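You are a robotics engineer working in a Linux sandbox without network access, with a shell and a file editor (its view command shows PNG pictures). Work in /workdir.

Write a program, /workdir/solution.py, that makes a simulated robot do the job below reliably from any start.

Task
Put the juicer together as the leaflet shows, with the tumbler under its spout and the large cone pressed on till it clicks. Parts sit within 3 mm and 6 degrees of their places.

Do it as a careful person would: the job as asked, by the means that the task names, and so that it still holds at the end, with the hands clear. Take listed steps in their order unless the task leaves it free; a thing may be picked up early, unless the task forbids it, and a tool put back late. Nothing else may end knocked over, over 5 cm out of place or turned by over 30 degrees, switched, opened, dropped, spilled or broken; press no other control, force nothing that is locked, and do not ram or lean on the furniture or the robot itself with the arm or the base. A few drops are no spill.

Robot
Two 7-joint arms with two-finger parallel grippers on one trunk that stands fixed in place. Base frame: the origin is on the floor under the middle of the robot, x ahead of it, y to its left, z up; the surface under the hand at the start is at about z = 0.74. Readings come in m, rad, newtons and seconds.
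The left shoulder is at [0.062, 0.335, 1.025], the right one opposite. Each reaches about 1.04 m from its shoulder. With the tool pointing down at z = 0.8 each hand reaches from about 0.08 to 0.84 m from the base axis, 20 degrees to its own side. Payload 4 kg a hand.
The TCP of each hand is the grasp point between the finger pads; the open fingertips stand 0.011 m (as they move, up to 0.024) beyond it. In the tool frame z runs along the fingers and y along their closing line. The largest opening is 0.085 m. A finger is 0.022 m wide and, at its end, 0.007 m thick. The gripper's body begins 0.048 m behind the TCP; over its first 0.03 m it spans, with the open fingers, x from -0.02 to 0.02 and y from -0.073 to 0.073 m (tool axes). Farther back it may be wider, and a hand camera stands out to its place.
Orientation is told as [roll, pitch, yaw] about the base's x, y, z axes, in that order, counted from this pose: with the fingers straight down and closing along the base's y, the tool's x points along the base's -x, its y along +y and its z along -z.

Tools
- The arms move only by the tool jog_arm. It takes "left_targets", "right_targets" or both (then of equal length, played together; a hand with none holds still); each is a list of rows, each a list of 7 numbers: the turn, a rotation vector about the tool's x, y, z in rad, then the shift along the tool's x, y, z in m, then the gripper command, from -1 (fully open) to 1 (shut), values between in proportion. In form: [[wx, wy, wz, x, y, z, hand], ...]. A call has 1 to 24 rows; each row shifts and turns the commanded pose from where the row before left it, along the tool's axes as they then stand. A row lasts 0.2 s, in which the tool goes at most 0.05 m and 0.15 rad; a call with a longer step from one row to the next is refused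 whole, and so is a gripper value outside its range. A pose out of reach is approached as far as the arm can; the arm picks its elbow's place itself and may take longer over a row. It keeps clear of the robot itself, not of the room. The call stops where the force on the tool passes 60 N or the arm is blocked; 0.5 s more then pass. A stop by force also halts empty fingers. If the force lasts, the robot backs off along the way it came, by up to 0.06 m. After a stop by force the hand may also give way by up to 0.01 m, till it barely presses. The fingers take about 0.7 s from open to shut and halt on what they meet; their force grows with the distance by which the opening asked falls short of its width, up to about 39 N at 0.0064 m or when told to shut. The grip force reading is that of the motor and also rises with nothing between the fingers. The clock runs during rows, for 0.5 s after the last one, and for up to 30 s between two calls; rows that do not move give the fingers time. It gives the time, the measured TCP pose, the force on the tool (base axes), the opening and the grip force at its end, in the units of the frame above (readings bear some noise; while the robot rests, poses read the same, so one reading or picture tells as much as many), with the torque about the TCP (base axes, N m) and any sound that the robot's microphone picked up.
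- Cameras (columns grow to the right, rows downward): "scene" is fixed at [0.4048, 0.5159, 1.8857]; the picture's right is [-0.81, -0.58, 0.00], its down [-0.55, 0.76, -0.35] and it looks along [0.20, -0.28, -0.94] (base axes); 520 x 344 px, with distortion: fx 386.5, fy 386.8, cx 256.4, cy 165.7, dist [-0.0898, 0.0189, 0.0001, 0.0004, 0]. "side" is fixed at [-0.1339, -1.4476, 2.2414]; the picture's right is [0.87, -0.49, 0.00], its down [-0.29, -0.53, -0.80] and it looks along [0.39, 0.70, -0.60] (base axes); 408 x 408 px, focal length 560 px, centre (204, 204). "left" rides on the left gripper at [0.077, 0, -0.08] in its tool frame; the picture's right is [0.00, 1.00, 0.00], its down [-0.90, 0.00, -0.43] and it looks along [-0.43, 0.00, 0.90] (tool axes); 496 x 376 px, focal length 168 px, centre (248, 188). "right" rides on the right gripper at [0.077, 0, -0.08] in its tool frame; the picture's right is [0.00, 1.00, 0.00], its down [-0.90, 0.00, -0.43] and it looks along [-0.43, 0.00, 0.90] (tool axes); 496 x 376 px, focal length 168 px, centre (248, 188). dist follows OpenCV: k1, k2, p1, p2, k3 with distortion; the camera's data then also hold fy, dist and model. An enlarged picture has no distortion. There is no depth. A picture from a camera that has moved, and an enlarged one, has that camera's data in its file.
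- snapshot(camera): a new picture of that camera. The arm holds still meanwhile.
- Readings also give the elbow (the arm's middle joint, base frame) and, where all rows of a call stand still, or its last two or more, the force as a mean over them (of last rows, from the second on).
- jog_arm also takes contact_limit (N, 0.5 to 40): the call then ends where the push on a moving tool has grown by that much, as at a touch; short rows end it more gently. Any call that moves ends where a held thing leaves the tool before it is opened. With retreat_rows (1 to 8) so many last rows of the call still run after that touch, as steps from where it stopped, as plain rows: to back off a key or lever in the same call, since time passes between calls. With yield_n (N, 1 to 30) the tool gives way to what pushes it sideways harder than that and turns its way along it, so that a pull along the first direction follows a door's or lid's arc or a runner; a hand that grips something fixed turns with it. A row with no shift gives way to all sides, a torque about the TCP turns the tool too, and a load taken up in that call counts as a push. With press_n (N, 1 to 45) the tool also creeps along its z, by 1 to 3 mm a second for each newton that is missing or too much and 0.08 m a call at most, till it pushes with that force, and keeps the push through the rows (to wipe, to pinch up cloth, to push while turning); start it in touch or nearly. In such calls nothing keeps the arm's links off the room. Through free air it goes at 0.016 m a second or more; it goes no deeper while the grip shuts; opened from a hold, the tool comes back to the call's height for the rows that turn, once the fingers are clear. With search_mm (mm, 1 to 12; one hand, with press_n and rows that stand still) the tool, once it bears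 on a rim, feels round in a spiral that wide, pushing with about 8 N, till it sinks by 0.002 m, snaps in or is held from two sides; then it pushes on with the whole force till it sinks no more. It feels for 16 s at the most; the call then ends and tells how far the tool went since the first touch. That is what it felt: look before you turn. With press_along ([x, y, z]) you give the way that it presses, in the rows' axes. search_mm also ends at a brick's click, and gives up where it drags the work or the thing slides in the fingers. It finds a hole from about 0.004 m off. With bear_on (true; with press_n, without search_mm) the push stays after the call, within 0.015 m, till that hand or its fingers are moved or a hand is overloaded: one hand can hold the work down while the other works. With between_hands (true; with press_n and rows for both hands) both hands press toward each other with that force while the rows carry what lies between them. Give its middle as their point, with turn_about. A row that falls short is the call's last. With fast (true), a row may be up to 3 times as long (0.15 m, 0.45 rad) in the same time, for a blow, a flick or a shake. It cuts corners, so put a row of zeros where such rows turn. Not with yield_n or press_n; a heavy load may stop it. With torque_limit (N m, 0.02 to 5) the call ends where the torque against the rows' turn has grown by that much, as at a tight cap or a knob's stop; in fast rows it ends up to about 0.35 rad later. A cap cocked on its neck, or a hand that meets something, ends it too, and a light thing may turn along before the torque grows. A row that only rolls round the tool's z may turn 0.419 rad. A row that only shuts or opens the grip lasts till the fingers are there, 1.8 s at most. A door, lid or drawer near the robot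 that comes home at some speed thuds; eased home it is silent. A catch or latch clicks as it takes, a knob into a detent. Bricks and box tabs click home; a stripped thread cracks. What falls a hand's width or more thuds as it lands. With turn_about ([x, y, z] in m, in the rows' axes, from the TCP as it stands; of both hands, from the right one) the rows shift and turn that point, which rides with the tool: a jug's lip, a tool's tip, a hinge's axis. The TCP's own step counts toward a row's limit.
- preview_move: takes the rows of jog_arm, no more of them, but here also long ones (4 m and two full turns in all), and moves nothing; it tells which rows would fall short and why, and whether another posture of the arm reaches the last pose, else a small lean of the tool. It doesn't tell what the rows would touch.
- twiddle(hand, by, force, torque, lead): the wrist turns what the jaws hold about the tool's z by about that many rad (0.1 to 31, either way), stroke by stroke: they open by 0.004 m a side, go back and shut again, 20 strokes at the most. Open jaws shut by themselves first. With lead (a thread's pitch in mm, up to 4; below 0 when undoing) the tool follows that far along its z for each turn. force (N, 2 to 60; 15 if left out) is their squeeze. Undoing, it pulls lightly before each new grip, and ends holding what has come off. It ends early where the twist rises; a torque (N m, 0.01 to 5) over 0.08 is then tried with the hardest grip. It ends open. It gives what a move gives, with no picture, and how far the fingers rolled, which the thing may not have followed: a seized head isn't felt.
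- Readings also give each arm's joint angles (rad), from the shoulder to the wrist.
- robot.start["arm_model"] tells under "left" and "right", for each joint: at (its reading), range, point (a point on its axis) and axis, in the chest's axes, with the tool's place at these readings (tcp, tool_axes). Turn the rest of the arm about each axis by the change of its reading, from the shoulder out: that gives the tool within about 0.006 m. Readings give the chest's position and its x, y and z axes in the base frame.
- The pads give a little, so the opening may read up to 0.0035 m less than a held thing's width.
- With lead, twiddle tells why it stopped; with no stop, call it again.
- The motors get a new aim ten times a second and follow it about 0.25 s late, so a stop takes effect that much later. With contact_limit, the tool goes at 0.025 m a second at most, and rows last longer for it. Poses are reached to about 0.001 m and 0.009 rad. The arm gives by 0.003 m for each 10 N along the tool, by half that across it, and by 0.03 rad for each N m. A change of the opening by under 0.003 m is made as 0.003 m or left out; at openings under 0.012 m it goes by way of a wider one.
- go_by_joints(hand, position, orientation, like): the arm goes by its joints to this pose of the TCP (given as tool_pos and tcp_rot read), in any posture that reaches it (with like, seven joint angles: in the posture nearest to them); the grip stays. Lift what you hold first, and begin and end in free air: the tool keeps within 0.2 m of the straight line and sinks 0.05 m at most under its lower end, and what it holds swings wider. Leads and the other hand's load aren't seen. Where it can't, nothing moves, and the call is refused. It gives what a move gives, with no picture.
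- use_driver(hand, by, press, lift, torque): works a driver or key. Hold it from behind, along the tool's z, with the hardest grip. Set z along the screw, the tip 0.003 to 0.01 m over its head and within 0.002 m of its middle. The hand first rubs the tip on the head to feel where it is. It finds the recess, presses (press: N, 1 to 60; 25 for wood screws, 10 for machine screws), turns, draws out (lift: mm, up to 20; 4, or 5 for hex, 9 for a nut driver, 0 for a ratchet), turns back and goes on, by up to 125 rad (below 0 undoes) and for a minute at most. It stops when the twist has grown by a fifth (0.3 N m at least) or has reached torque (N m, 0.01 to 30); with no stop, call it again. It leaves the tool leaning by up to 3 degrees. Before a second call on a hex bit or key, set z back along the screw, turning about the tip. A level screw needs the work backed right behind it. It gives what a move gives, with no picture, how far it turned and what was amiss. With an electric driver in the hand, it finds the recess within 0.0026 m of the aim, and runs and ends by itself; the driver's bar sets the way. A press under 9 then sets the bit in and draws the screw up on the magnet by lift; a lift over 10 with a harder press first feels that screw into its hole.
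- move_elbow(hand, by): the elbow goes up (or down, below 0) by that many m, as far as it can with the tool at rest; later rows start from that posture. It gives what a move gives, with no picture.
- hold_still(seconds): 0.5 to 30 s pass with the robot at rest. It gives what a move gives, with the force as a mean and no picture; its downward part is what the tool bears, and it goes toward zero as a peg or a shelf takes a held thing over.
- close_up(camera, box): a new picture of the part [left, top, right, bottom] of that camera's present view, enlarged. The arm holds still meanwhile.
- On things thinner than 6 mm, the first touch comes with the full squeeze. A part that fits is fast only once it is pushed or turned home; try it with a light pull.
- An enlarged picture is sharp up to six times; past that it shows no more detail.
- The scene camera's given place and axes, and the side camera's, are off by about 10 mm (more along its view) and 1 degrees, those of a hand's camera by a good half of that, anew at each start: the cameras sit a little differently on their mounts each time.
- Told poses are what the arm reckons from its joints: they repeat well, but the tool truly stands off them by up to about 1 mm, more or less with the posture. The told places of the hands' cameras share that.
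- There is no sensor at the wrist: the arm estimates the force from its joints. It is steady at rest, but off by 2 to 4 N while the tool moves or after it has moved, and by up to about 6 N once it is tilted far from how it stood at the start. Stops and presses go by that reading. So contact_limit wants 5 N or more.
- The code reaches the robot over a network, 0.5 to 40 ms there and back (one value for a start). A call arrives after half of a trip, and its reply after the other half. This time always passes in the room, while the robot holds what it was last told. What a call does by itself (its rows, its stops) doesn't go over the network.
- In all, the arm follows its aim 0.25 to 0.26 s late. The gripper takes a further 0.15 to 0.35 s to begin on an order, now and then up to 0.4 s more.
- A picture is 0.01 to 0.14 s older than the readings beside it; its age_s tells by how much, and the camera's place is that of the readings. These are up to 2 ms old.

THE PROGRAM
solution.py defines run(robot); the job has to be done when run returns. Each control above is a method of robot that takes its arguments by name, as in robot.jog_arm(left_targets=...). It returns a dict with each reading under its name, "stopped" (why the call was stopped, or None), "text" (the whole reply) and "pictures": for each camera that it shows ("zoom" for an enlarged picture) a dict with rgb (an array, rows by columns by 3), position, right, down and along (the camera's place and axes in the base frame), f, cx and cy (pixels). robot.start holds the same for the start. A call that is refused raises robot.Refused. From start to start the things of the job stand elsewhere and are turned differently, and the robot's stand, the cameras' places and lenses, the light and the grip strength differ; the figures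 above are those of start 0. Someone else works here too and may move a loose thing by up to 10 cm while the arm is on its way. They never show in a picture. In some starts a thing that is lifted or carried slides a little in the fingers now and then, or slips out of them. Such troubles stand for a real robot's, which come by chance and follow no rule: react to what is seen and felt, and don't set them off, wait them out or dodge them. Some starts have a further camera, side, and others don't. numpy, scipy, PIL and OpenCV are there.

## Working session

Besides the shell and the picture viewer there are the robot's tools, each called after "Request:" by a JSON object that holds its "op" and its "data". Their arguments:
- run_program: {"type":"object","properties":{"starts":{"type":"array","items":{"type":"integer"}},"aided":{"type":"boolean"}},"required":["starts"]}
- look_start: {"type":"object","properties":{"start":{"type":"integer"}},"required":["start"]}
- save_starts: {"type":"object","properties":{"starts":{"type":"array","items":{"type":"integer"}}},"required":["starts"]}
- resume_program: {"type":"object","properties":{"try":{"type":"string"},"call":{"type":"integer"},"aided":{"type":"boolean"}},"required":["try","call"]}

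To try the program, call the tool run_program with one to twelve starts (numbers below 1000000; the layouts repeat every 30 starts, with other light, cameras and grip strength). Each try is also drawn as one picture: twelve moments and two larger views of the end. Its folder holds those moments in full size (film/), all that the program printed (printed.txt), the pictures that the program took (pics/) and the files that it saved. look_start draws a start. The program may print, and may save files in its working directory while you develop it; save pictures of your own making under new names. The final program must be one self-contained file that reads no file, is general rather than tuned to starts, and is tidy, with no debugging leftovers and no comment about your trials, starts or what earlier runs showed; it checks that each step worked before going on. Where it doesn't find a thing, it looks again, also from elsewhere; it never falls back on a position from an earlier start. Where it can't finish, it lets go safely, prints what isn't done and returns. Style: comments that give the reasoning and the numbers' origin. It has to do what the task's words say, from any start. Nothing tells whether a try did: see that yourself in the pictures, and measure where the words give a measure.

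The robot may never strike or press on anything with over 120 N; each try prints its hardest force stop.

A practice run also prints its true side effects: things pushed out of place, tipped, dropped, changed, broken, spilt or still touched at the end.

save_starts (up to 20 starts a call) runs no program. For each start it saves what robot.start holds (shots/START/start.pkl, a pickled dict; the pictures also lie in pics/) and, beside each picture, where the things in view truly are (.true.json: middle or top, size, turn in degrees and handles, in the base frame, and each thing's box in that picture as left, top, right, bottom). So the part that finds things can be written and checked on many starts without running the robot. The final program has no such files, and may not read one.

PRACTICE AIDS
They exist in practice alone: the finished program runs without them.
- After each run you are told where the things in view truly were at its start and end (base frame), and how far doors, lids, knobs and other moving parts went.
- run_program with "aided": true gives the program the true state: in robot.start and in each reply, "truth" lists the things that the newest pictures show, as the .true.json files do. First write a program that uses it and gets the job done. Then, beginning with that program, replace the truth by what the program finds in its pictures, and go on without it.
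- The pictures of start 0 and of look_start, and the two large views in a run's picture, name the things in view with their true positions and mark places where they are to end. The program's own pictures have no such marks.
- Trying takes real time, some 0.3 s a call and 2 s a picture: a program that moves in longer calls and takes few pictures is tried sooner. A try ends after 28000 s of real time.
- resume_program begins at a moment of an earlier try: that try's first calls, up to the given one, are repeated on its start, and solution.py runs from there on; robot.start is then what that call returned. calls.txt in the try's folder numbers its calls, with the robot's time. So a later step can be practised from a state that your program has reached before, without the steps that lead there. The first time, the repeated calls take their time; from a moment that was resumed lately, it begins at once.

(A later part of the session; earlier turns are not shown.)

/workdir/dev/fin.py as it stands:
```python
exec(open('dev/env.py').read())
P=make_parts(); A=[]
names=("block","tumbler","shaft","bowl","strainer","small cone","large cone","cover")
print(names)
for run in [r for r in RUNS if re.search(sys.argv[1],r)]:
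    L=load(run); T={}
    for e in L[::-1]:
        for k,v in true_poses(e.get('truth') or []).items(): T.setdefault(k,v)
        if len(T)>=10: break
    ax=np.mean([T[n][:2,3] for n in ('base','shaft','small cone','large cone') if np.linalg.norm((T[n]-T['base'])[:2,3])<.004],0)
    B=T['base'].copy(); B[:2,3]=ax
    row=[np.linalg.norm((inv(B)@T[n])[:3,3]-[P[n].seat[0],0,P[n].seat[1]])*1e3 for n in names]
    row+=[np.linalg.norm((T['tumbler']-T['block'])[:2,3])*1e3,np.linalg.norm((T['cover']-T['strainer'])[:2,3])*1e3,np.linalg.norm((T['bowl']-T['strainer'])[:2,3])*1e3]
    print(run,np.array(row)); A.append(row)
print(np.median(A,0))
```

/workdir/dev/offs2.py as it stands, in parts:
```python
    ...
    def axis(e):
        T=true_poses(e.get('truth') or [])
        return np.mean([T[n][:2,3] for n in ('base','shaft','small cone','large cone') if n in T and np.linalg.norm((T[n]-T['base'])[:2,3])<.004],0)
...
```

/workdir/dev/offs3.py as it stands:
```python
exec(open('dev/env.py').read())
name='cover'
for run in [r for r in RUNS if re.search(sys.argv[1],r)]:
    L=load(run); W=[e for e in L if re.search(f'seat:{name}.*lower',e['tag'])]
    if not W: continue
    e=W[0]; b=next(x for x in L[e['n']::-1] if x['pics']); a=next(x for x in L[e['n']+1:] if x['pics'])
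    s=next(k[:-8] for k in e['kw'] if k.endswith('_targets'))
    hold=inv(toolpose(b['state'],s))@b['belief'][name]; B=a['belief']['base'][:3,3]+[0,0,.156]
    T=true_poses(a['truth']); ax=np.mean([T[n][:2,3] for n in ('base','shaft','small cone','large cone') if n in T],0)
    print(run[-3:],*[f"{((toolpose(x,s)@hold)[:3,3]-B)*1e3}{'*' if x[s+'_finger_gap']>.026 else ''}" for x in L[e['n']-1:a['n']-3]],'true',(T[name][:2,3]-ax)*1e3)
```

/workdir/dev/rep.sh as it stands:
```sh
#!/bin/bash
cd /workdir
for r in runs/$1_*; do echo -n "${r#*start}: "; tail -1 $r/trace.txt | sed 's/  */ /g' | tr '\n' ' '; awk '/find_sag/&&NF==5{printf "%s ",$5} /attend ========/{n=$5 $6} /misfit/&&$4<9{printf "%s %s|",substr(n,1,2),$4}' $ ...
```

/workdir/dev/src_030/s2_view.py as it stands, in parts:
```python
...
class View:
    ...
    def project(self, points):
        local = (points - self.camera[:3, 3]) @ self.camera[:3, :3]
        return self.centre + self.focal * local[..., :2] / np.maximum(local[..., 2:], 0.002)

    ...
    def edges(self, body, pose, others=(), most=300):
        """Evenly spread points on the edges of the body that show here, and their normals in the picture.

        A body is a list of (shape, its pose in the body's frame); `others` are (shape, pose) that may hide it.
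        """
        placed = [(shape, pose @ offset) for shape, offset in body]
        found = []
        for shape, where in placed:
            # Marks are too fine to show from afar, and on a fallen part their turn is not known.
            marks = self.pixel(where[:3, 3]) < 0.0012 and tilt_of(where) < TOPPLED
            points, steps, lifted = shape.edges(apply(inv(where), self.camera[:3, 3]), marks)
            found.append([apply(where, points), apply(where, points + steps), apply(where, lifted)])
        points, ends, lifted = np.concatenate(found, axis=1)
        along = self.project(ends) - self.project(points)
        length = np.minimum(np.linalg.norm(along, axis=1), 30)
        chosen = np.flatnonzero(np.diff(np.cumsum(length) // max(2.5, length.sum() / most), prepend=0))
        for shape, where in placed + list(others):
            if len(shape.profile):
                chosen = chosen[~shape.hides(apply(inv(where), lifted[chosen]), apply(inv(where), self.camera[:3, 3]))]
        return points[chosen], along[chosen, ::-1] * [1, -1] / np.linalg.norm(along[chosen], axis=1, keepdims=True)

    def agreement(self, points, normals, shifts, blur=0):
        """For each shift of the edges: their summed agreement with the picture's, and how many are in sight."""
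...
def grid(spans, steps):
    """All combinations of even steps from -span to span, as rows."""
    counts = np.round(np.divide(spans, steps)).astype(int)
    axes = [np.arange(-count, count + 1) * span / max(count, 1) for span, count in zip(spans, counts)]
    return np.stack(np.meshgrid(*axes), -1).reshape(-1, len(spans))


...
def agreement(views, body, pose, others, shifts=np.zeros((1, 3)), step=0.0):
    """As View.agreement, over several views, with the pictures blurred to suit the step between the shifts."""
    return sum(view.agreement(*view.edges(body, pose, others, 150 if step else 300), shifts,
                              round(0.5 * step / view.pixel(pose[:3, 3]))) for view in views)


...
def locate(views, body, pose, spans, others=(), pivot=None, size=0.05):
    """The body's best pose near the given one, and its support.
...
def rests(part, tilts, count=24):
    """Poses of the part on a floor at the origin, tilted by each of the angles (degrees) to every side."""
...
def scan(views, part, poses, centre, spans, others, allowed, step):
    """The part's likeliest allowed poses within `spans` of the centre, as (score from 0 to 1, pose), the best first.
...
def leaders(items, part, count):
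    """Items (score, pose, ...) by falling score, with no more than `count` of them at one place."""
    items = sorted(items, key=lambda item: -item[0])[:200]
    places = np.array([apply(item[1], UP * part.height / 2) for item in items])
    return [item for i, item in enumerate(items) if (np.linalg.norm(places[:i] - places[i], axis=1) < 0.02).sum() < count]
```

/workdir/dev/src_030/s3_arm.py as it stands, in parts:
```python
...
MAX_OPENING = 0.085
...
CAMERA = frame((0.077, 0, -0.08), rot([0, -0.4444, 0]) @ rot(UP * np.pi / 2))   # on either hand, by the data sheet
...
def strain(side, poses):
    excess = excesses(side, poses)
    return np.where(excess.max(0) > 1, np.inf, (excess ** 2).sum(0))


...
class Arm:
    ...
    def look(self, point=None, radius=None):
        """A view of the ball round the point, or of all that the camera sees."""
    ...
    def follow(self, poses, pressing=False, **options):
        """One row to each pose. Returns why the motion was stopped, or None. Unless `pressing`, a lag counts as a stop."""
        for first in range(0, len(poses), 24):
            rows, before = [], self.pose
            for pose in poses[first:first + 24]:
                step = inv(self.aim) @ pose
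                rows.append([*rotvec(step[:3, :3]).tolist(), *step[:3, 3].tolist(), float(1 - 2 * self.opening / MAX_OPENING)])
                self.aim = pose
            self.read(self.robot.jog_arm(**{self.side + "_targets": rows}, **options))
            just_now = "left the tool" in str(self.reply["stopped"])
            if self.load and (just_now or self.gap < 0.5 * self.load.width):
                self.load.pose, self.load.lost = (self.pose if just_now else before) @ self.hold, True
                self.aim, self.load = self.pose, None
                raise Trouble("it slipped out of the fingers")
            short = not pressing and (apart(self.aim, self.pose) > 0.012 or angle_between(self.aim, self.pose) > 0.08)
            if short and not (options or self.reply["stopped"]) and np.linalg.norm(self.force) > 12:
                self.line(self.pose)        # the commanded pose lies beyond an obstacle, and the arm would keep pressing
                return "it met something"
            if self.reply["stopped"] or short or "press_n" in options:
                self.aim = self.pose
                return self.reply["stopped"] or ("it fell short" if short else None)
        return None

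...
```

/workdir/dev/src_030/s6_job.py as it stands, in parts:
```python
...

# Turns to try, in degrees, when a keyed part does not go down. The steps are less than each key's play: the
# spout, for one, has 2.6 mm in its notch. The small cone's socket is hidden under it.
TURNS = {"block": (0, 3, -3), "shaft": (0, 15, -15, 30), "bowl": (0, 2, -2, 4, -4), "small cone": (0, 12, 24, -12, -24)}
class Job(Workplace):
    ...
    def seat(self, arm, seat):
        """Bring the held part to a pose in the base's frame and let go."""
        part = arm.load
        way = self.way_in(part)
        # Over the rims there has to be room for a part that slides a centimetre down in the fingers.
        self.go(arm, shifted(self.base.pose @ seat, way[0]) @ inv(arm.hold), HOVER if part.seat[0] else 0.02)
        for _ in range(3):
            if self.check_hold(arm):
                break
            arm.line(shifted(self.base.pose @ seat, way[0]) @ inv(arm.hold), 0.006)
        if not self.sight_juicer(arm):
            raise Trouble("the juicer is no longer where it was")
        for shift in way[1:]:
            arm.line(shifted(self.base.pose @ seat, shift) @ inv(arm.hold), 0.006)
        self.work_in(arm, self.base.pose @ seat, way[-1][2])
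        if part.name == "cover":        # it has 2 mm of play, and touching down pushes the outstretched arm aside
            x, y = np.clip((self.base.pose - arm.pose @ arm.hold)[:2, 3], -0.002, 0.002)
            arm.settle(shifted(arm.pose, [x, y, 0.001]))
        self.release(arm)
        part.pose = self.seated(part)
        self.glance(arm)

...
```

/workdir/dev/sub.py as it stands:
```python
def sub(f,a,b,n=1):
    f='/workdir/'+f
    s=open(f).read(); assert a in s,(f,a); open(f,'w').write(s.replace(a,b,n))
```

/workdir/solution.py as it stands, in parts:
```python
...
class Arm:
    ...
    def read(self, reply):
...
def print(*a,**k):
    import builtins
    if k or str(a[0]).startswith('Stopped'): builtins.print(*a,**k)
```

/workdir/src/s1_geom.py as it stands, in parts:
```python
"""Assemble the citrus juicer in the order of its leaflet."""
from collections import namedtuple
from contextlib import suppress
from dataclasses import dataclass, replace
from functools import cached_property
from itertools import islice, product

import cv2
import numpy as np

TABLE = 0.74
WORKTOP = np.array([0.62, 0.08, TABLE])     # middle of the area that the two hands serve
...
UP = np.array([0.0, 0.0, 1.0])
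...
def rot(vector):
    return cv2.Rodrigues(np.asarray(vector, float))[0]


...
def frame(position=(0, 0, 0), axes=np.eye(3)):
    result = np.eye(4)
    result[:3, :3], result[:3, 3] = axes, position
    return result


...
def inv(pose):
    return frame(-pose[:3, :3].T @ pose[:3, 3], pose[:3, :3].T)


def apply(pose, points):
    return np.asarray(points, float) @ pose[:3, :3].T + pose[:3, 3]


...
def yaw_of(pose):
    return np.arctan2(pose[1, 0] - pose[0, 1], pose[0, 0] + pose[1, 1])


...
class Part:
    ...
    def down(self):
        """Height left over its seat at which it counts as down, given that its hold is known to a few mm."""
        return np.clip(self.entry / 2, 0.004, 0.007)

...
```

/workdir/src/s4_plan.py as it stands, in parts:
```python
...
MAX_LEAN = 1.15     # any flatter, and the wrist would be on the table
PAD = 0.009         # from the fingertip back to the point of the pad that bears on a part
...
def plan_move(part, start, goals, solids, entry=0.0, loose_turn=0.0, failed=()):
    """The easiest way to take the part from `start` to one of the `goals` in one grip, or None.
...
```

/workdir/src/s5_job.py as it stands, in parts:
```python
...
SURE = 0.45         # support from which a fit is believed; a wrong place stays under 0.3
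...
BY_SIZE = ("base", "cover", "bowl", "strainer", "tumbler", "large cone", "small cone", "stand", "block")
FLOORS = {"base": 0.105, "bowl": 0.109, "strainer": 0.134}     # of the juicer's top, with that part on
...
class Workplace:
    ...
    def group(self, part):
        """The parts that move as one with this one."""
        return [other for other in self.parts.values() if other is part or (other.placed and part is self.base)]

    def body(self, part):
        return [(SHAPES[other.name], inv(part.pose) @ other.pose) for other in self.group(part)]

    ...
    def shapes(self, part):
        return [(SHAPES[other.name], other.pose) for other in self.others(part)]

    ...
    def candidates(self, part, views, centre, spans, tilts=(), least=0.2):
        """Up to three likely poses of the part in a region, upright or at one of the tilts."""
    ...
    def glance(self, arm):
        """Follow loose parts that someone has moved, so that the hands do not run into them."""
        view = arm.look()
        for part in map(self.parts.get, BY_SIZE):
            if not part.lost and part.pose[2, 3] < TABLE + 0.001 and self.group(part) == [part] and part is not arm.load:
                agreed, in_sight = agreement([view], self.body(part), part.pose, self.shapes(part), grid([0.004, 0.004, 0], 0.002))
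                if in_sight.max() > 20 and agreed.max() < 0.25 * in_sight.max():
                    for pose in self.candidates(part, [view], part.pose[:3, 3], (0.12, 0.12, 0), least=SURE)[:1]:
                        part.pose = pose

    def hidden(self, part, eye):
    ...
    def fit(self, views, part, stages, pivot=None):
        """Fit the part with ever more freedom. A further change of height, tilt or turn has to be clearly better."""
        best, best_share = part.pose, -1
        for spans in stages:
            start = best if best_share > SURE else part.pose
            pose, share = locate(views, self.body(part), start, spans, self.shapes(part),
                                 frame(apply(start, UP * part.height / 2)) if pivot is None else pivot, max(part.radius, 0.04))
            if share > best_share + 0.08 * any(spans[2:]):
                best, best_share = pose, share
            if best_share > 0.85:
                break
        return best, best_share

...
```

```bash
cd /workdir && cp -r src dev/src_031 && dev/rep.sh 031 && python dev/fin.py '^031'; for r in runs/031_*; do echo -n "${r#*start}: "; awk '/attend ========/{n=$5} / lower /{printf "%s %s%s|",substr(n,1,2),$4,($NF=="searched"?"s":"")}' $r/trace.txt; echo; done
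```

```text
189:  338 515.2 END OK 1.3 real 1262 cpu 92 -0.9 -1.2 bl 0.17|tu 0.07|sh 0.07|bo 0.08|st 0.23|sm 0.23|la 0.31|co 0.30|tu 0.22|
190:  417 637.4 END OK 1.2 real 1584 cpu 112 1.0 -0.0 bl 0.06|tu 0.53|sh 0.09|bo 0.16|st 0.19|sm 0.23|la 0.15|co 0.60|co 0.20|tu 0.34|
191:  432 772.2 END OK 1.0 real 1830 cpu 242 -0.8 -0.4 bl 0.36|tu 0.29|sh 0.03|bo 0.11|st 0.10|sm 0.13|la 0.10|co 0.21|tu 0.40|
 61 134.7 TROUBLE in seat it slipped out of the fingers
 220 443.2 TROUBLE in seat it slipped out of the fingers
192:  430 733.6 END OK 1.0 real 1649 cpu 139 -0.2 -0.1 bl 0.13|tu 0.13|sh 0.02|bo 0.16|st 0.05|sm 0.06|la 0.15|co 0.21|tu 0.28|
 94 190.8 TROUBLE in seat it slipped out of the fingers
193:  387 610.0 END OK 1.5 real 1516 cpu 115 0.1 -0.2 bl 0.34|tu 0.25|sh 0.06|bo 0.12|st 0.07|sm 0.12|la 0.07|co 0.30|tu 0.40|
 143 253.5 STOP stopped in row 3 (right hand): it sank and bears again, or is held from two sides; the command
 160 277.9 TROUBLE in take it is no longer where it was
194:  379 594.7 END OK 1.1 real 1475 cpu 103 0.9 -0.4 bl 0.05|tu 0.17|sh 0.05|bo 0.16|st 0.13|sm 0.06|la 0.19|co 0.42|tu 0.10|
 144 275.1 STOP stopped in row 3 (left hand): it sank and bears again, or is held from two sides; the commande
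195:  379 580.1 END OK 1.6 real 1434 cpu 108 -0.9 0.6 bl 0.37|tu 0.39|sh 0.04|bo 0.20|st 0.17|sm 0.11|la 0.06|co 0.42|tu 0.15|
196:  368 534.0 END OK 1.2 real 1337 cpu 98 -0.5 -0.2 bl 0.14|tu 0.17|sh 0.03|bo 0.16|st 0.11|sm 0.04|la 0.04|co 0.32|tu 0.11|
197:  366 587.3 END OK 1.2 real 1406 cpu 102 -1.8 -0.2 bl 0.11|tu 0.24|sh 0.05|bo 0.06|st 0.23|sm 0.10|la 0.27|co 0.12|tu 0.50|
198:  387 618.7 END OK 1.0 real 1503 cpu 106 -0.3 -0.2 bl 0.07|tu 0.34|sh 0.05|bo 0.07|st 0.08|sm 0.14|la 0.15|co 0.24|tu 0.33|
199:  393 595.7 END OK 1.0 real 1456 cpu 105 -0.3 -0.9 bl 0.33|tu 0.28|sh 0.22|bo 0.01|st 0.12|sm 0.13|la 0.23|co 0.63|co 0.41|tu 0.29|
211:  384 567.4 END OK 2.6 real 1431 cpu 100 0.4 -0.0 bl 0.42|tu 0.43|sh 0.08|bo 0.08|st 0.07|sm 0.25|la 0.12|co 0.53|tu 0.27|
('block', 'tumbler', 'shaft', 'bowl', 'strainer', 'small cone', 'large cone', 'cover')
031_start189 [1.1 0.5 0.7 0.2 0.7 0.3 2.0 1.2 1.4 1.0 0.4]
031_start190 [0.6 1.6 0.1 1.0 1.0 0.1 2.0 0.1 1.0 1.0 0.2]
031_start191 [0.0 1.0 0.1 0.3 0.1 0.1 2.0 0.1 1.0 0.0 0.4]
031_start192 [1.3 0.5 0.1 0.7 0.1 0.1 2.0 0.9 1.0 1.0 0.6]
031_start193 [0.7 0.4 0.8 0.5 1.5 0.6 2.1 0.6 1.0 1.0 1.4]
031_start194 [0.7 1.0 0.1 0.9 0.1 0.1 2.0 0.9 1.0 1.0 0.9]
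031_start195 [1.1 2.0 0.3 1.1 0.3 0.3 2.0 0.7 1.0 1.0 1.2]
031_start196 [1.0 0.6 0.5 0.7 0.5 0.5 2.1 0.5 1.0 0.0 1.1]
031_start197 [0.7 1.4 0.1 0.9 0.1 0.1 2.0 0.1 1.0 0.0 0.8]
031_start198 [0.3 1.0 0.6 0.2 1.0 0.4 2.0 0.6 1.0 1.4 1.1]
031_start199 [1.0 1.0 0.0 0.0 1.0 0.0 2.0 1.0 0.0 0.0 1.0]
031_start211 [0.2 0.8 0.2 1.0 2.3 0.2 2.0 2.0 1.0 1.0 1.6]
[0.7 1.0 0.1 0.7 0.6 0.1 2.0 0.7 1.0 1.0 0.9]
189: bl 0.0|tu 0.9|sh 0.1|bo -0.1|st 0.7|sm 32.5|sm -0.3|la -0.5|co -2.7|
190: bl -0.2|tu 0.2|sh -0.1|bo -0.1|st 0.5|sm 32.6|sm 32.4|sm -0.0|la -0.5|co -0.1|co 0.0|
191: bl -0.1|tu -0.2|sh 0.1|bo -0.0|st 0.1|sm -0.0|la -0.3|co -1.7|
192: bl 0.1|bl 0.0|tu 0.3|sh 1.8|bo -0.2|st 0.1|sm -0.0|la -0.6|co -0.2|
193: bl -0.1|tu 0.1|sh -0.1s|bo -0.1|st 0.1|sm 32.7|sm 32.9|sm 32.9|sm 0.1|la -0.4|co -0.0|
194: bl 0.1|tu 0.5|sh 0.3s|bo -0.1|st -0.2|sm 32.7|sm 32.8|sm 32.5|sm 32.3|sm -0.0|la -0.4|co 0.0|
195: bl 0.0|tu 0.9|sh -0.3|bo -0.1|st 0.4|sm 33.3|sm 33.2|sm 32.8|sm 32.6|sm 0.3|la -0.2|co -0.2|
196: bl 0.2|tu 0.0|sh 0.3|bo 0.0|st 0.1|sm 32.6|sm 33.0|sm 33.1|sm 0.3|la -0.4|co 0.1|
197: bl 0.1|tu 1.2|sh -0.3|bo -0.4|st 1.4|sm 0.4|la 0.8|co -0.1|
198: bl 0.2|tu -0.3|sh 1.7|bo 0.0|st 0.4|sm 33.3|sm 33.8|sm 33.6|sm 0.8|la -0.3|co 0.4|
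199: bl 0.1|tu 0.6|sh -0.2|bo -0.1|st 0.4|sm 0.0|la -0.4|co 1.4|co 0.0|
211: bl -0.1|tu 0.0|sh 0.0|bo -0.3|bo -0.5|st 0.0|sm 32.3|sm 32.0|sm -0.9|la -0.3|co 0.2|
```

```bash
cd /workdir && sed -i "s/^name='cover'/name=sys.argv[2]/" dev/offs3.py && python dev/offs3.py '^03[01]' strainer | cut -c1-170; echo; python dev/offs3.py '^03[01]' cover | cut -c1-200; grep -n "END" -B12 dev/trace.py | head -40
```

```text
167 [-0.5 -0.8 29.5] [  0.2   0.2 -25.9] [  0.7   0.4 -26.0] true [ 24.2 -90.2]
168 [-0.1 -0.3 29.7] [  0.8  -0.6 -26.2] [  0.8  -0.6 -26.3] true [73.8 76.6]
169 [-0.5 -0.1 29.4] [  0.3   0.1 -25.9] [  0.3   0.1 -26.0] true [83.8 36.5]
180 [ 0.0 -0.3 30.0] [  0.8  -0.5 -24.9] [ -0.3  -0.9 -25.1] true [-68.2  85.7]
181 [ 0.4  0.1 30.4] [  1.0   0.7 -25.3] [ -0.3   1.1 -26.1] true [80.3  6.9]
182 [ 0.7  0.1 30.4] [  0.7  -0.6 -26.0] [  0.6  -0.6 -26.1] true [75.0 26.3]
183 [ 0.2  0.5 29.7] [ -0.4   0.6 -25.8] [ -0.3   0.9 -25.7] true [73.3 21.6]
184 [-0.2  0.2 29.7] [  0.6  -0.0 -25.9] [  0.5  -0.1 -26.1] true [110.5  -7.3]
185 [-0.6  1.0 29.2] [ -0.6  -0.1 -25.0] [ -0.7  -0.1 -25.1] true [116.3  47.6]
186 [ 0.4  0.3 30.2] [  0.3  -0.7 -24.8] [  0.3  -0.7 -25.0] true [73.3 -2.9]
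187 [ 0.6 -0.6 29.6] [ -0.3  -0.2 -25.8] [ -0.5  -0.3 -26.0] true [-42.7  70.9]
188 [-0.2 -0.3 30.4] [ -0.9   0.2 -25.9] [ -1.0   0.2 -26.1] true [ 63.3 113.4]
189 [-0.3 -0.2 30.0] [ -0.4   1.1 -25.3] [ -0.7   1.0 -25.4] true [95.3 -5.9]
190 [ 0.6  0.2 30.0] [ -0.1   0.7 -25.5] [ -0.2   0.8 -25.5] true [127.5   6.4]
191 [ 0.2  0.2 30.1] [  0.7  -0.4 -25.9] [  0.7  -0.4 -25.9] true [113.5  12.3]
192 [-0.3 -0.1 29.8] [ -0.1  -0.1 -25.9] [ -0.1  -0.1 -25.9] true [-3.4 21.6]
193 [-0.1 -0.1 30.7] [  0.0   0.2 -25.9] [  0.0   0.2 -25.9] true [68.3 21.4]
194 [-0.2 -0.1 29.2] [ -0.4   0.4 -26.2] [ -0.4   0.4 -26.2] true [ 45.8 -58.9]
195 [-0.1  0.0 29.7] [  1.7   0.7 -25.6] [  0.9   0.6 -25.9] true [80.8  4.8]
196 [ 0.1 -0.0 29.7] [  0.9   0.7 -25.9] [  0.4   0.8 -25.9] true [66.5 54.2]
197 [ 0.5 -0.3 30.0] [  0.4  -0.4 -24.6] [  0.4  -0.3 -24.6] true [ 45.9 -46.7]
198 [-0.3 -0.2 30.5] [  0.8   0.2 -25.6] [  0.8   0.2 -25.7] true [ 58.3 111.1]
199 [-0.2 -0.6 31.0] [ -1.0   0.4 -25.6] [ -1.0   0.4 -25.5] true [81.0 36.5]
211 [ 0.1 -0.6 30.6] [  0.6  -0.2 -26.0] [ -0.4   0.3 -25.8] true [79.3  5.9]

167 [ 0.1 -0.8 56.8] [ 0.4 -0.7  0.1] [-1.0  0.4  0.4] [-0.9  0.2  0.4] [0.0 0.0 1.8] [0.4 0.2 1.7]* true [-0.6  1.0]
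168 [ 0.5 -0.2 57.1] [ 0.4 -0.5  0.2] [-0.8  0.3  1.0] [-0.7  0.3  0.8] [-0.5  0.2  1.0] [-0.5  0.2  1.2]* true [-1.5  0.8]
169 [-0.1  0.3 56.4] [ 0.9 -0.3  0.9] [-0.6  0.3  1.3] [-0.4  0.2  1.7] [-1.5  0.1  1.9]* true [-0.7  1.0]
180 [-0.2  0.2 57.2] [ 1.6 -0.2 -0.1] [-0.4 -0.5  0.4] [-0.4  0.7  0.9] [-0.4 -0.7  0.7] [-0.4 -0.7  0.8]* true [-1.0 -0.6]
181 [-0.3  0.8 57.0] [ 1.1 -0.5  0.2] [-0.1  1.0  0.8] [-0.8 -0.3  1.5] [-0.8 -0.5  1.5] [ 0.2 -0.3  1.0]* true [-2.0  0.2]
182 [ 0.3  0.4 57.1] [ 1.6 -1.2 -0.1] [0.6 0.8 0.8] [-0.5 -0.5  1.2] [-0.4 -0.3  0.8] [-0.4 -0.3  0.9]* true [-2.0  0.5]
183 [-0.2 -0.4 56.8] [ 1.2 -0.8  0.2] [-0.8  0.4  0.5] [-0.4  0.2  0.9] [ 0.1 -0.1  1.3]* true [0.0 0.8]
184 [-0.3  0.3 57.3] [ 0.3  0.2 -0.0] [0.4 0.3 0.5] [-0.6  0.6  1.4] [-0.5  0.6  1.2] [0.5 0.4 1.4]* true [1.0 0.7]
185 [ 0.8  0.5 57.0] [1.4 0.1 0.6] [-0.3  0.2  1.0] [-0.3  0.3  1.1] [-0.5 -1.1  2.3] [-0.4 -1.1  2.2]* true [-1.0 -0.2]
186 [ 0.1 -0.7 57.0] [0.8 0.3 0.0] [-0.7  0.2  0.4] [-0.7  0.2  0.8] [-0.6  0.2  0.8] [-0.8  0.1  1.2]* true [-1.7  0.6]
187 [-0.6  0.0 57.9] [-1.0 -0.1  0.3] [-0.0  0.5  0.4] [-0.1  0.3  1.4] [0.1 0.0 1.4]* true [ 0.0 -0.1]
188 [-0.6  0.0 57.7] [0.3 0.2 0.0] [-0.8  0.7  0.5] [-0.1 -0.7  1.3] [0.4 0.1 1.0] [0.4 0.1 1.1]* true [0.3 0.9]
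189 [-0.5  0.4 56.8] [ 0.1  0.6 -2.7] [ 0.4 -0.4 -1.9] [-0.8 -0.4 -1.5] [-0.7 -0.5 -1.5] [ 1.0 -0.5 -1.2]* true [ 1.0 -0.7]
190 [ 0.3 -0.2 57.3] [-0.0 -0.6 -0.1] [-0.4  0.4  0.3] [-0.9  0.1  1.0] [-1.0  0.1  1.0] [ 0.1 -0.5  1.3]* true [-2.0  1.1]
191 [-0.1 -0.3 56.9] [ 1.4 -1.4 -1.7] [-1.2  0.8 -0.5] [-1.1  0.5 -0.6] [-0.4  1.1 -0.8] [-0.1  0.8 -0.9]* true [0.0 0.1]
192 [-0.4  0.0 57.1] [-0.1  0.3 -0.2] [-0.2  0.3  0.3] [0.1 0.2 0.5] [0.1 0.2 0.6]* true [-0.9  0.1]
193 [-0.1 -0.4 56.7] [-0.6 -0.9 -0.0] [-0.5  1.4  0.6] [-0.6  0.4  0.5] [-0.0  0.3  1.3] [0.0 0.1 1.6]* true [-0.5  0.4]
194 [-0.6 -0.7 56.5] [-0.3  0.6  0.0] [-1.0 -0.3  0.6] [-0.4  0.3  1.6] [ 0.5 -0.1  1.3] [-0.3  0.2  1.1]* true [-0.9  0.1]
195 [ 0.3 -0.0 56.7] [ 2.5  0.3 -0.2] [-0.3 -0.2 -0.2] [-0.1 -0.2  0.3] [-0.1 -0.1  1.4] [ 0.1 -0.1  1.6]* true [-0.7  0.1]
196 [ 0.5  0.3 56.2] [ 2.0 -0.7  0.1] [-0.7  0.8  0.9] [-0.6  0.6  0.8] [-0.6  0.6  0.9] [-0.3  0.3  1.0]* true [-0.5 -0.1]
197 [-0.4  0.2 56.9] [-0.3 -0.9 -0.1] [-0.2  0.9  0.3] [-0.2  0.7  0.4] [ 0.7 -0.2  1.1] [ 0.7 -0.1  1.2]* true [0.1 0.0]
198 [-0.3 -0.2 56.9] [-1.0  0.4  0.4] [-0.2 -0.3  0.8] [-0.2  0.0  1.1] [-0.1 -0.1  1.5]* true [ 0.0 -0.6]
199 [-0.0  0.3 57.3] [1.9 0.2 1.4] [-1.2  0.6  1.9] [-0.8  0.1  2.4] [-0.6  0.3  2.5] [-0.6  0.4  2.9]* true [-2.0  1.0]
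211 [-0.9  0.0 56.2] [ 1.6 -1.4  0.2] [-0.2  1.1  0.5] [-0.4  0.6  0.5] [-0.8 -0.5  1.5] [-0.6 -0.5  1.8]* true [-2.0  0.2]
51-exec(_HOOKS)
52-_run=run
53-def run(robot):
54-    robot=Spy(robot); t=_time.time()
55-    try: _run(robot)
56-    except Exception: traceback.print_exc(); _say(traceback.format_exc())
57-    robot.snapshot(camera='scene'); bad=[]; worst=0
58-    for n,p in make_parts().items():
59-        if n not in STEPS: continue
60-        if n not in _TRUE or 'base' not in _TRUE: bad.append(n+'?'); continue
61-        T=true_poses([_TRUE[n],_TRUE['base']]); q=inv(T['base'])@T[n]; d=np.hypot(q[0,3]-p.seat[0],q[1,3])*1e3; worst=max(worst,d)
62-        if d>3 or abs(q[2,3]-p.seat[1]+.002*(n=='large cone'))>.0011 or _TRUE[n]['tilt']>3: bad.append(n)
63:    _say('END',bad or 'OK',f'{worst:.1f}','real',round(_time.time()-t),'cpu',round(_time.process_time()))
```

```bash
cd /workdir && cat > /tmp/e.py <<'EOF'
exec(open('dev/sub.py').read())
sub('src/s6_job.py','''        if part.name == "cover":        # it has 2 mm of play, and touching down pushes the outstretched arm aside
            x, y = np.clip((self.base.pose - arm.pose @ arm.hold)[:2, 3], -0.002, 0.002)
''','''        if part.name == "cover":
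            # Touching down pushes the outstretched arm aside, and the loosely fitting cover goes half the way with it.
            x, y = np.clip((self.base.pose - arm.pose @ arm.hold)[:2, 3] / 2, -0.002, 0.002)
''')
EOF
python /tmp/e.py; ./build.sh; awk 'length>120{c++} length>125{d++} length>130{e++} END{print c,d,e}' solution.py; python -m pyflakes solution.py 2>&1 | head; python - <<'EOF'
import ast,re,collections
src=open('/workdir/solution.py').read(); t=ast.parse(src)
names=collections.Counter()
for n in ast.walk(t):
    if isinstance(n,ast.Name) and isinstance(n.ctx,ast.Load): names[n.id]+=1
    if isinstance(n,ast.Attribute) and isinstance(n.ctx,ast.Load): names[n.attr]+=1
for n in ast.walk(t):
    if isinstance(n,(ast.FunctionDef,ast.ClassDef)) and not names[n.name]: print('unused def',n.name)
    if isinstance(n,ast.Name) and isinstance(n.ctx,ast.Store) and not names[n.id]: print('unused name',n.id,n.lineno)
    if isinstance(n,ast.Attribute) and isinstance(n.ctx,ast.Store) and not names[n.attr]: print('unused attr',n.attr)
    if isinstance(n,ast.alias) and not names[n.asname or n.name]: print('unused import',n.name)
    if isinstance(n,ast.FunctionDef):
        used={x.id for x in ast.walk(n) if isinstance(x,ast.Name) and isinstance(x.ctx,ast.Load)}
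        for a in n.args.args:
            if a.arg not in used: print('unused arg',n.name,a.arg)
        for x in ast.walk(n):
            if isinstance(x,ast.Name) and isinstance(x.ctx,ast.Store) and x.id not in used and x.id!='_': print('unused local',n.name,x.id)
EOF
awk 'length>120{print FILENAME":"FNR": "$0}' src/*.py
```

```text
1718 solution.py
30 7 2
python3.13: No module named pyflakes
unused def __init__
unused def __init__
unused def __init__
unused def __init__
unused arg survey_poses self
unused arg lower self
unused name _ 541
unused name _ 515
unused name _ 595
unused name _ 814
unused name _ 1499
unused name _ 1545
unused name _ 1656
unused name _ 1056
unused name _ 1255
unused name _ 1647
unused name _ 250
unused name _ 252
unused name _ 147
unused name _ 147
unused name _ 155
unused name _ 155
unused name _ 173
unused name _ 151
unused name _ 511
unused name _ 511
src/s1_geom.py:112:     return [frame(a[:3, 3] + s * (b[:3, 3] - a[:3, 3]), rot(tilt_a + s * (tilt_b - tilt_a)) @ rot(UP * (yaw_a + s * turn)))
src/s2_shapes.py:26:             edges += [(corners[i][k], corners[i + 1][k], normal[k - 1], normal[k], sides < 8 and abs(normal[k, 2]) < 0.9)
src/s2_shapes.py:36:             samples += [((a + (b - a) * (i + 0.5) / count) / 1000, (b - a) / count / 1000, *faces) for i in range(count)]
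src/s2_shapes.py:94:     "bowl": Shape([(13, 0, 0), (59, 0, 0), (60.3, 14, 0), (68, 48, 1), (64.7, 48, 1), (56.7, 4.4, 1), (16.6, 4, 0), (16.5, 22, 1),
src/s2_view.py:16:             cv2.fillConvexPoly(self.free, cv2.convexHull(self.project(apply(tool, corners)).round().astype(np.int32)), 0)
src/s2_view.py:252:     return [item for i, item in enumerate(items) if (np.linalg.norm(places[:i] - places[i], axis=1) < 0.02).sum() < count]
src/s3_arm.py:65:                           (np.abs(twist) - 0.6) / 0.6, (bend - 1.7) / 0.25, (0.6 - bend) / 0.3, (np.abs(roll) - 2.2) / 0.5])
src/s3_arm.py:124:         """One row to each pose. Returns why the motion was stopped, or None. Unless `pressing`, a lag counts as a stop."""
src/s3_arm.py:129:                 rows.append([*rotvec(step[:3, :3]).tolist(), *step[:3, 3].tolist(), float(1 - 2 * self.opening / MAX_OPENING)])
src/s3_arm.py:139:                 self.line(self.pose)        # the commanded pose lies beyond an obstacle, and the arm would keep pressing
src/s3_arm.py:201:         """The poses at heights that clear the solids. A load stays as low as it can, to have little to fall if it slips."""
src/s3_arm.py:239:     marks = np.cumsum([0] + [max(apart(a, b) / step, angle_between(a, b) / 0.12, 1e-6) for a, b in zip(poses, poses[1:])])
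src/s4_plan.py:71:     return strain(side, poses) + np.where(lean < MAX_LEAN, 2 * lean ** 2, np.inf) + 0.15 * np.maximum(0, -poses[..., 2, 0])
src/s4_plan.py:120:         rise = rise_to_clear(swept, solids[solids[:, 4] < TABLE + 0.015], 0.003)      # over the table or the base's foot
src/s4_plan.py:154:     return [frame(target - distance * direction, axes) @ spin(roll) @ inv(CAMERA) for roll in np.arange(24) * np.pi / 12]
src/s5_job.py:118:         found = leaders([item for poses, step in ((standing, min(0.004, part.radius / 3.5)), (rests(part, tilts), 0.004))
src/s5_job.py:119:                          for item in scan(views, part, poses, centre, spans, self.shapes(part), allowed, step)], part, 1)
src/s5_job.py:126:             if not part.lost and part.pose[2, 3] < TABLE + 0.001 and self.group(part) == [part] and part is not arm.load:
src/s5_job.py:127:                 agreed, in_sight = agreement([view], self.body(part), part.pose, self.shapes(part), grid([0.004, 0.004, 0], 0.002))
src/s5_job.py:166:                                  frame(apply(start, UP * part.height / 2)) if pivot is None else pivot, max(part.radius, 0.04))
src/s5_job.py:202:             bare, covered = (agreement([view], body, self.base.pose, others, shifts) for others in ([], [(SHAPES[part.name], pose)]))
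src/s5_job.py:207:         """Look closely at the part's supposed place. If in doubt, look from more sides and allow any height and tilt."""
src/s5_job.py:252:                 top = self.base.pose[:3, 3] + UP * (0.024 + max(z for name, z in FLOORS.items() if self.parts[name].placed))
src/s5_job.py:298:         """Measure the juicer with the arm that is to work on it: the two arms' reckonings differ by a millimetre or two."""
src/s6_job.py:6: RESTS_ON = {"tumbler": "block", "strainer": "bowl", "small cone": "strainer", "large cone": "small cone", "cover": "strainer"}
src/s6_job.py:58:             if not part.lost and not plan_move(part, part.pose, [part.pose], solids + juicer * [0, 0, 0, margin, margin]):
src/s6_job.py:69:         return [shift for shift in shifts if all(clearance(hull + share * shift, solids) > least for share in (0.3, 0.6, 1))]
src/s6_job.py:85:         """A push that gets the part to where it can be gripped. A lying one goes straight only along or across its axis."""
src/s6_job.py:123:         pivot = frame(apply(arm.pose, [0, 0, fingertip(part.width) - PAD]), rot(UP * yaw_of(arm.pose[:3, :3] @ DOWNWARD)))
src/s6_job.py:165:         """Down till the part touches. If that is higher than `caught`, feel round for the way in. Returns the height left."""
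```

```bash
cd /workdir && cat > /tmp/e.py <<'EOF'
exec(open('dev/sub.py').read())
sub('src/s1_geom.py','''"""Assemble the citrus juicer in the order of its leaflet."""
''','''"""Assemble the citrus juicer in the order of its leaflet.

The drip block and the tumbler go on the base's nose; then shaft, bowl, strainer, small cone, large cone (pressed
till it clicks) and cover go on its axis. Each part is found by fitting its known shape to the edges in pictures
from the hand cameras, which are first calibrated on the fingers; the fixed cameras are too coarse for 3 mm.
A step counts as done only when a new picture shows the part on its seat. Whatever goes wrong on the way, the
answer is the same: get the hand clear, look for the part again, and plan afresh from where it is.

Lengths are in m and angles in rad unless it says otherwise.
"""
''')
sub('src/s1_geom.py','''(b[:3, 3] - a[:3, 3]), rot(tilt_a''','''(b[:3, 3] - a[:3, 3]),
                  rot(tilt_a''')
sub('src/s2_shapes.py','''normal[k - 1], normal[k], sides < 8 and abs(normal[k, 2]) < 0.9)
                      for k in range(sides)]''','''normal[k - 1], normal[k],
                       sides < 8 and abs(normal[k, 2]) < 0.9) for k in range(sides)]''')
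sub('src/s2_shapes.py','''*faces) for i in range(count)]''','''*faces)
                        for i in range(count)]''')
sub('src/s2_shapes.py','''(56.7, 4.4, 1), (16.6, 4, 0), (16.5, 22, 1),
                   (13''','''(56.7, 4.4, 1),
                   (16.6, 4, 0), (16.5, 22, 1), (13''')
sub('src/s2_view.py','''            cv2.fillConvexPoly(self.free, cv2.convexHull(self.project(apply(tool, corners)).round().astype(np.int32)), 0)''','''            pixels = self.project(apply(tool, corners)).round().astype(np.int32)
            cv2.fillConvexPoly(self.free, cv2.convexHull(pixels), 0)''')
sub('src/s2_view.py','''enumerate(items) if (np''','''enumerate(items)
            if (np''')
sub('src/s3_arm.py','''(0.6 - bend) / 0.3, (np''','''(0.6 - bend) / 0.3,
                          (np''')
sub('src/s3_arm.py','''Returns why the motion was stopped, or None.''','''Returns why it was stopped, or None.''')
sub('src/s3_arm.py','''        for first in range(0, len(poses), 24):''','''        hand = float(1 - 2 * self.opening / MAX_OPENING)
        for first in range(0, len(poses), 24):''')
sub('src/s3_arm.py','''.tolist(), float(1 - 2 * self.opening / MAX_OPENING)])''','''.tolist(), hand])''')
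sub('src/s3_arm.py','''# the commanded pose lies beyond an obstacle, and the arm would keep pressing''','''# the aim lies beyond an obstacle, and the arm would keep pressing''')
sub('src/s3_arm.py','''A load stays as low as it can, to have''','''A load stays low, to have''')
sub('src/s3_arm.py','''0.12, 1e-6) for a, b''','''0.12, 1e-6)
                             for a, b''')
sub('src/s4_plan.py','''    return strain(side, poses) + np.where(lean < MAX_LEAN, 2 * lean ** 2, np.inf) + 0.15 * np.maximum(0, -poses[..., 2, 0])''','''    underneath = np.maximum(0, -poses[..., 2, 0])
    return strain(side, poses) + np.where(lean < MAX_LEAN, 2 * lean ** 2, np.inf) + 0.15 * underneath''')
sub('src/s4_plan.py','''0.003)      # over the table or the base's foot''','''0.003)    # over the table or the base's foot''')
sub('src/s4_plan.py','''@ inv(CAMERA) for roll''','''@ inv(CAMERA)
            for roll''')
sub('src/s5_job.py','''        found = leaders([item for poses, step in ((standing, min(0.004, part.radius / 3.5)), (rests(part, tilts), 0.004))
                         for item in scan(views, part, poses, centre, spans, self.shapes(part), allowed, step)], part, 1)
''','''        found = []
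        for poses, step in ((standing, min(0.004, part.radius / 3.5)), (rests(part, tilts), 0.004)):
            found += scan(views, part, poses, centre, spans, self.shapes(part), allowed, step)
        found = leaders(found, part, 1)
''')
sub('src/s5_job.py','''        view = arm.look()
        for part in map(self.parts.get, BY_SIZE):
            if not part.lost and part.pose[2, 3] < TABLE + 0.001 and self.group(part) == [part] and part is not arm.load:
                agreed, in_sight = agreement([view], self.body(part), part.pose, self.shapes(part), grid([0.004, 0.004, 0], 0.002))
                if in_sight.max() > 20 and agreed.max() < 0.25 * in_sight.max():
                    for pose in self.candidates(part, [view], part.pose[:3, 3], (0.12, 0.12, 0), least=SURE)[:1]:
                        part.pose = pose
''','''        view, shifts = arm.look(), grid([0.004, 0.004, 0], 0.002)
        for part in map(self.parts.get, BY_SIZE):
            if part.lost or part.pose[2, 3] >= TABLE + 0.001 or self.group(part) != [part] or part is arm.load:
                continue
            agreed, in_sight = agreement([view], self.body(part), part.pose, self.shapes(part), shifts)
            if in_sight.max() > 20 and agreed.max() < 0.25 * in_sight.max():
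                for pose in self.candidates(part, [view], part.pose[:3, 3], (0.12, 0.12, 0), least=SURE)[:1]:
                    part.pose = pose
''')
sub('src/s5_job.py','''            pose, share = locate(views, self.body(part), start, spans, self.shapes(part),
                                 frame(apply(start, UP * part.height / 2)) if pivot is None else pivot, max(part.radius, 0.04))''','''            about = frame(apply(start, UP * part.height / 2)) if pivot is None else pivot
            pose, share = locate(views, self.body(part), start, spans, self.shapes(part), about, max(part.radius, 0.04))''')
sub('src/s5_job.py','''others, shifts) for others in ([]''','''others, shifts)
                             for others in ([]''')
sub('src/s5_job.py','''If in doubt, look from more sides and allow any height and tilt.''','''If in doubt, try more sides and allow any height and tilt.''')
sub('src/s5_job.py','''                top = self.base.pose[:3, 3] + UP * (0.024 + max(z for name, z in FLOORS.items() if self.parts[name].placed))''','''                floor = max(z for name, z in FLOORS.items() if self.parts[name].placed)
                top = self.base.pose[:3, 3] + UP * (floor + 0.024)''')
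sub('src/s5_job.py','''the two arms' reckonings differ by a millimetre or two.''','''the arms' reckonings differ by 1 to 2 mm.''')
sub('src/s6_job.py','''"small cone": "strainer", "large''','''"small cone": "strainer",
            "large''')
sub('src/s6_job.py','''            if not part.lost and not plan_move(part, part.pose, [part.pose], solids + juicer * [0, 0, 0, margin, margin]):''','''            padded = solids + juicer * [0, 0, 0, margin, margin]
            if not part.lost and not plan_move(part, part.pose, [part.pose], padded):''')
sub('src/s6_job.py','''for shift in shifts if all(''','''for shift in shifts
                if all(''')
sub('src/s6_job.py','''A push that gets the part to where it can be gripped. A lying one goes straight only along or across its axis.''','''A push to where the part can be gripped. A lying one goes straight only along or across its axis.''')
sub('src/s6_job.py','''- PAD]), rot(UP * yaw_of(arm.pose''','''- PAD]),
                      rot(UP * yaw_of(arm.pose''')
sub('src/s6_job.py','''Down till the part touches. If that is higher than `caught`, feel round for the way in. Returns the height left.''','''Down till the part touches; if higher than `caught`, feel round for the way in. Returns the height left.''')
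sub('src/s6_job.py','''# Turns to try, in degrees, when a keyed part does not go down. The steps are less than each key's play: the
# spout, for one, has 2.6 mm in its notch. The small cone's socket is hidden under it.''','''# Turns to try, in degrees, when a keyed part does not go down. The steps are less than each key's play: the
# spout, for one, has 2.6 mm in its notch. The small cone's six-sided socket is hidden, so it may be turned any way.''')
EOF
python /tmp/e.py; ./build.sh; awk 'length>120{print FILENAME":"FNR": "$0}' src/*.py; grep -n -i -E "trial|debug|start [0-9]|runs?\b|truth|open\(|pickle|earlier|print\(" solution.py
```

```text
1745 solution.py
251:    The profile runs from the bottom's middle round the outside to the top's middle. Each of its points is
520:        def misses(trial):
521:            where = displaced(pose, pivot, trial)
1152:        """Follow loose parts that someone has moved, so that the hands do not run into them."""
1715:                print(f"{part.name}: {trouble}; looking again")
1725:    def run(self):
1737:def run(robot):
1740:        job.run()
1742:        print(f"Stopped: {trouble}. Not in place:", ", ".join(name for name in STEPS if not job.parts[name].placed))
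```

```bash
cd /workdir && grep -l Traceback runs/*/trace.txt runs/*/printed.txt 2>/dev/null; cp -r src dev/src_032; cp solution.py dev/final_032.py; tail -5 solution.py; grep -c "_wrap" solution.py
```

```text
runs/008_start9/printed.txt
runs/009_start0/printed.txt
runs/009_start1/printed.txt
runs/009_start11/printed.txt
runs/009_start12/printed.txt
runs/009_start13/printed.txt
runs/009_start14/printed.txt
runs/009_start17/printed.txt
runs/009_start2/printed.txt
runs/009_start4/printed.txt
runs/009_start5/printed.txt
runs/009_start7/printed.txt
runs/009_start9/printed.txt
runs/010_start2/printed.txt
runs/010_start9/printed.txt
    except (Trouble, robot.Refused) as trouble:
        print(f"Stopped: {trouble}. Not in place:", ", ".join(name for name in STEPS if not job.parts[name].placed))
    for arm in job.arms.values():
        with suppress(Trouble):
            job.park(arm)
0
```

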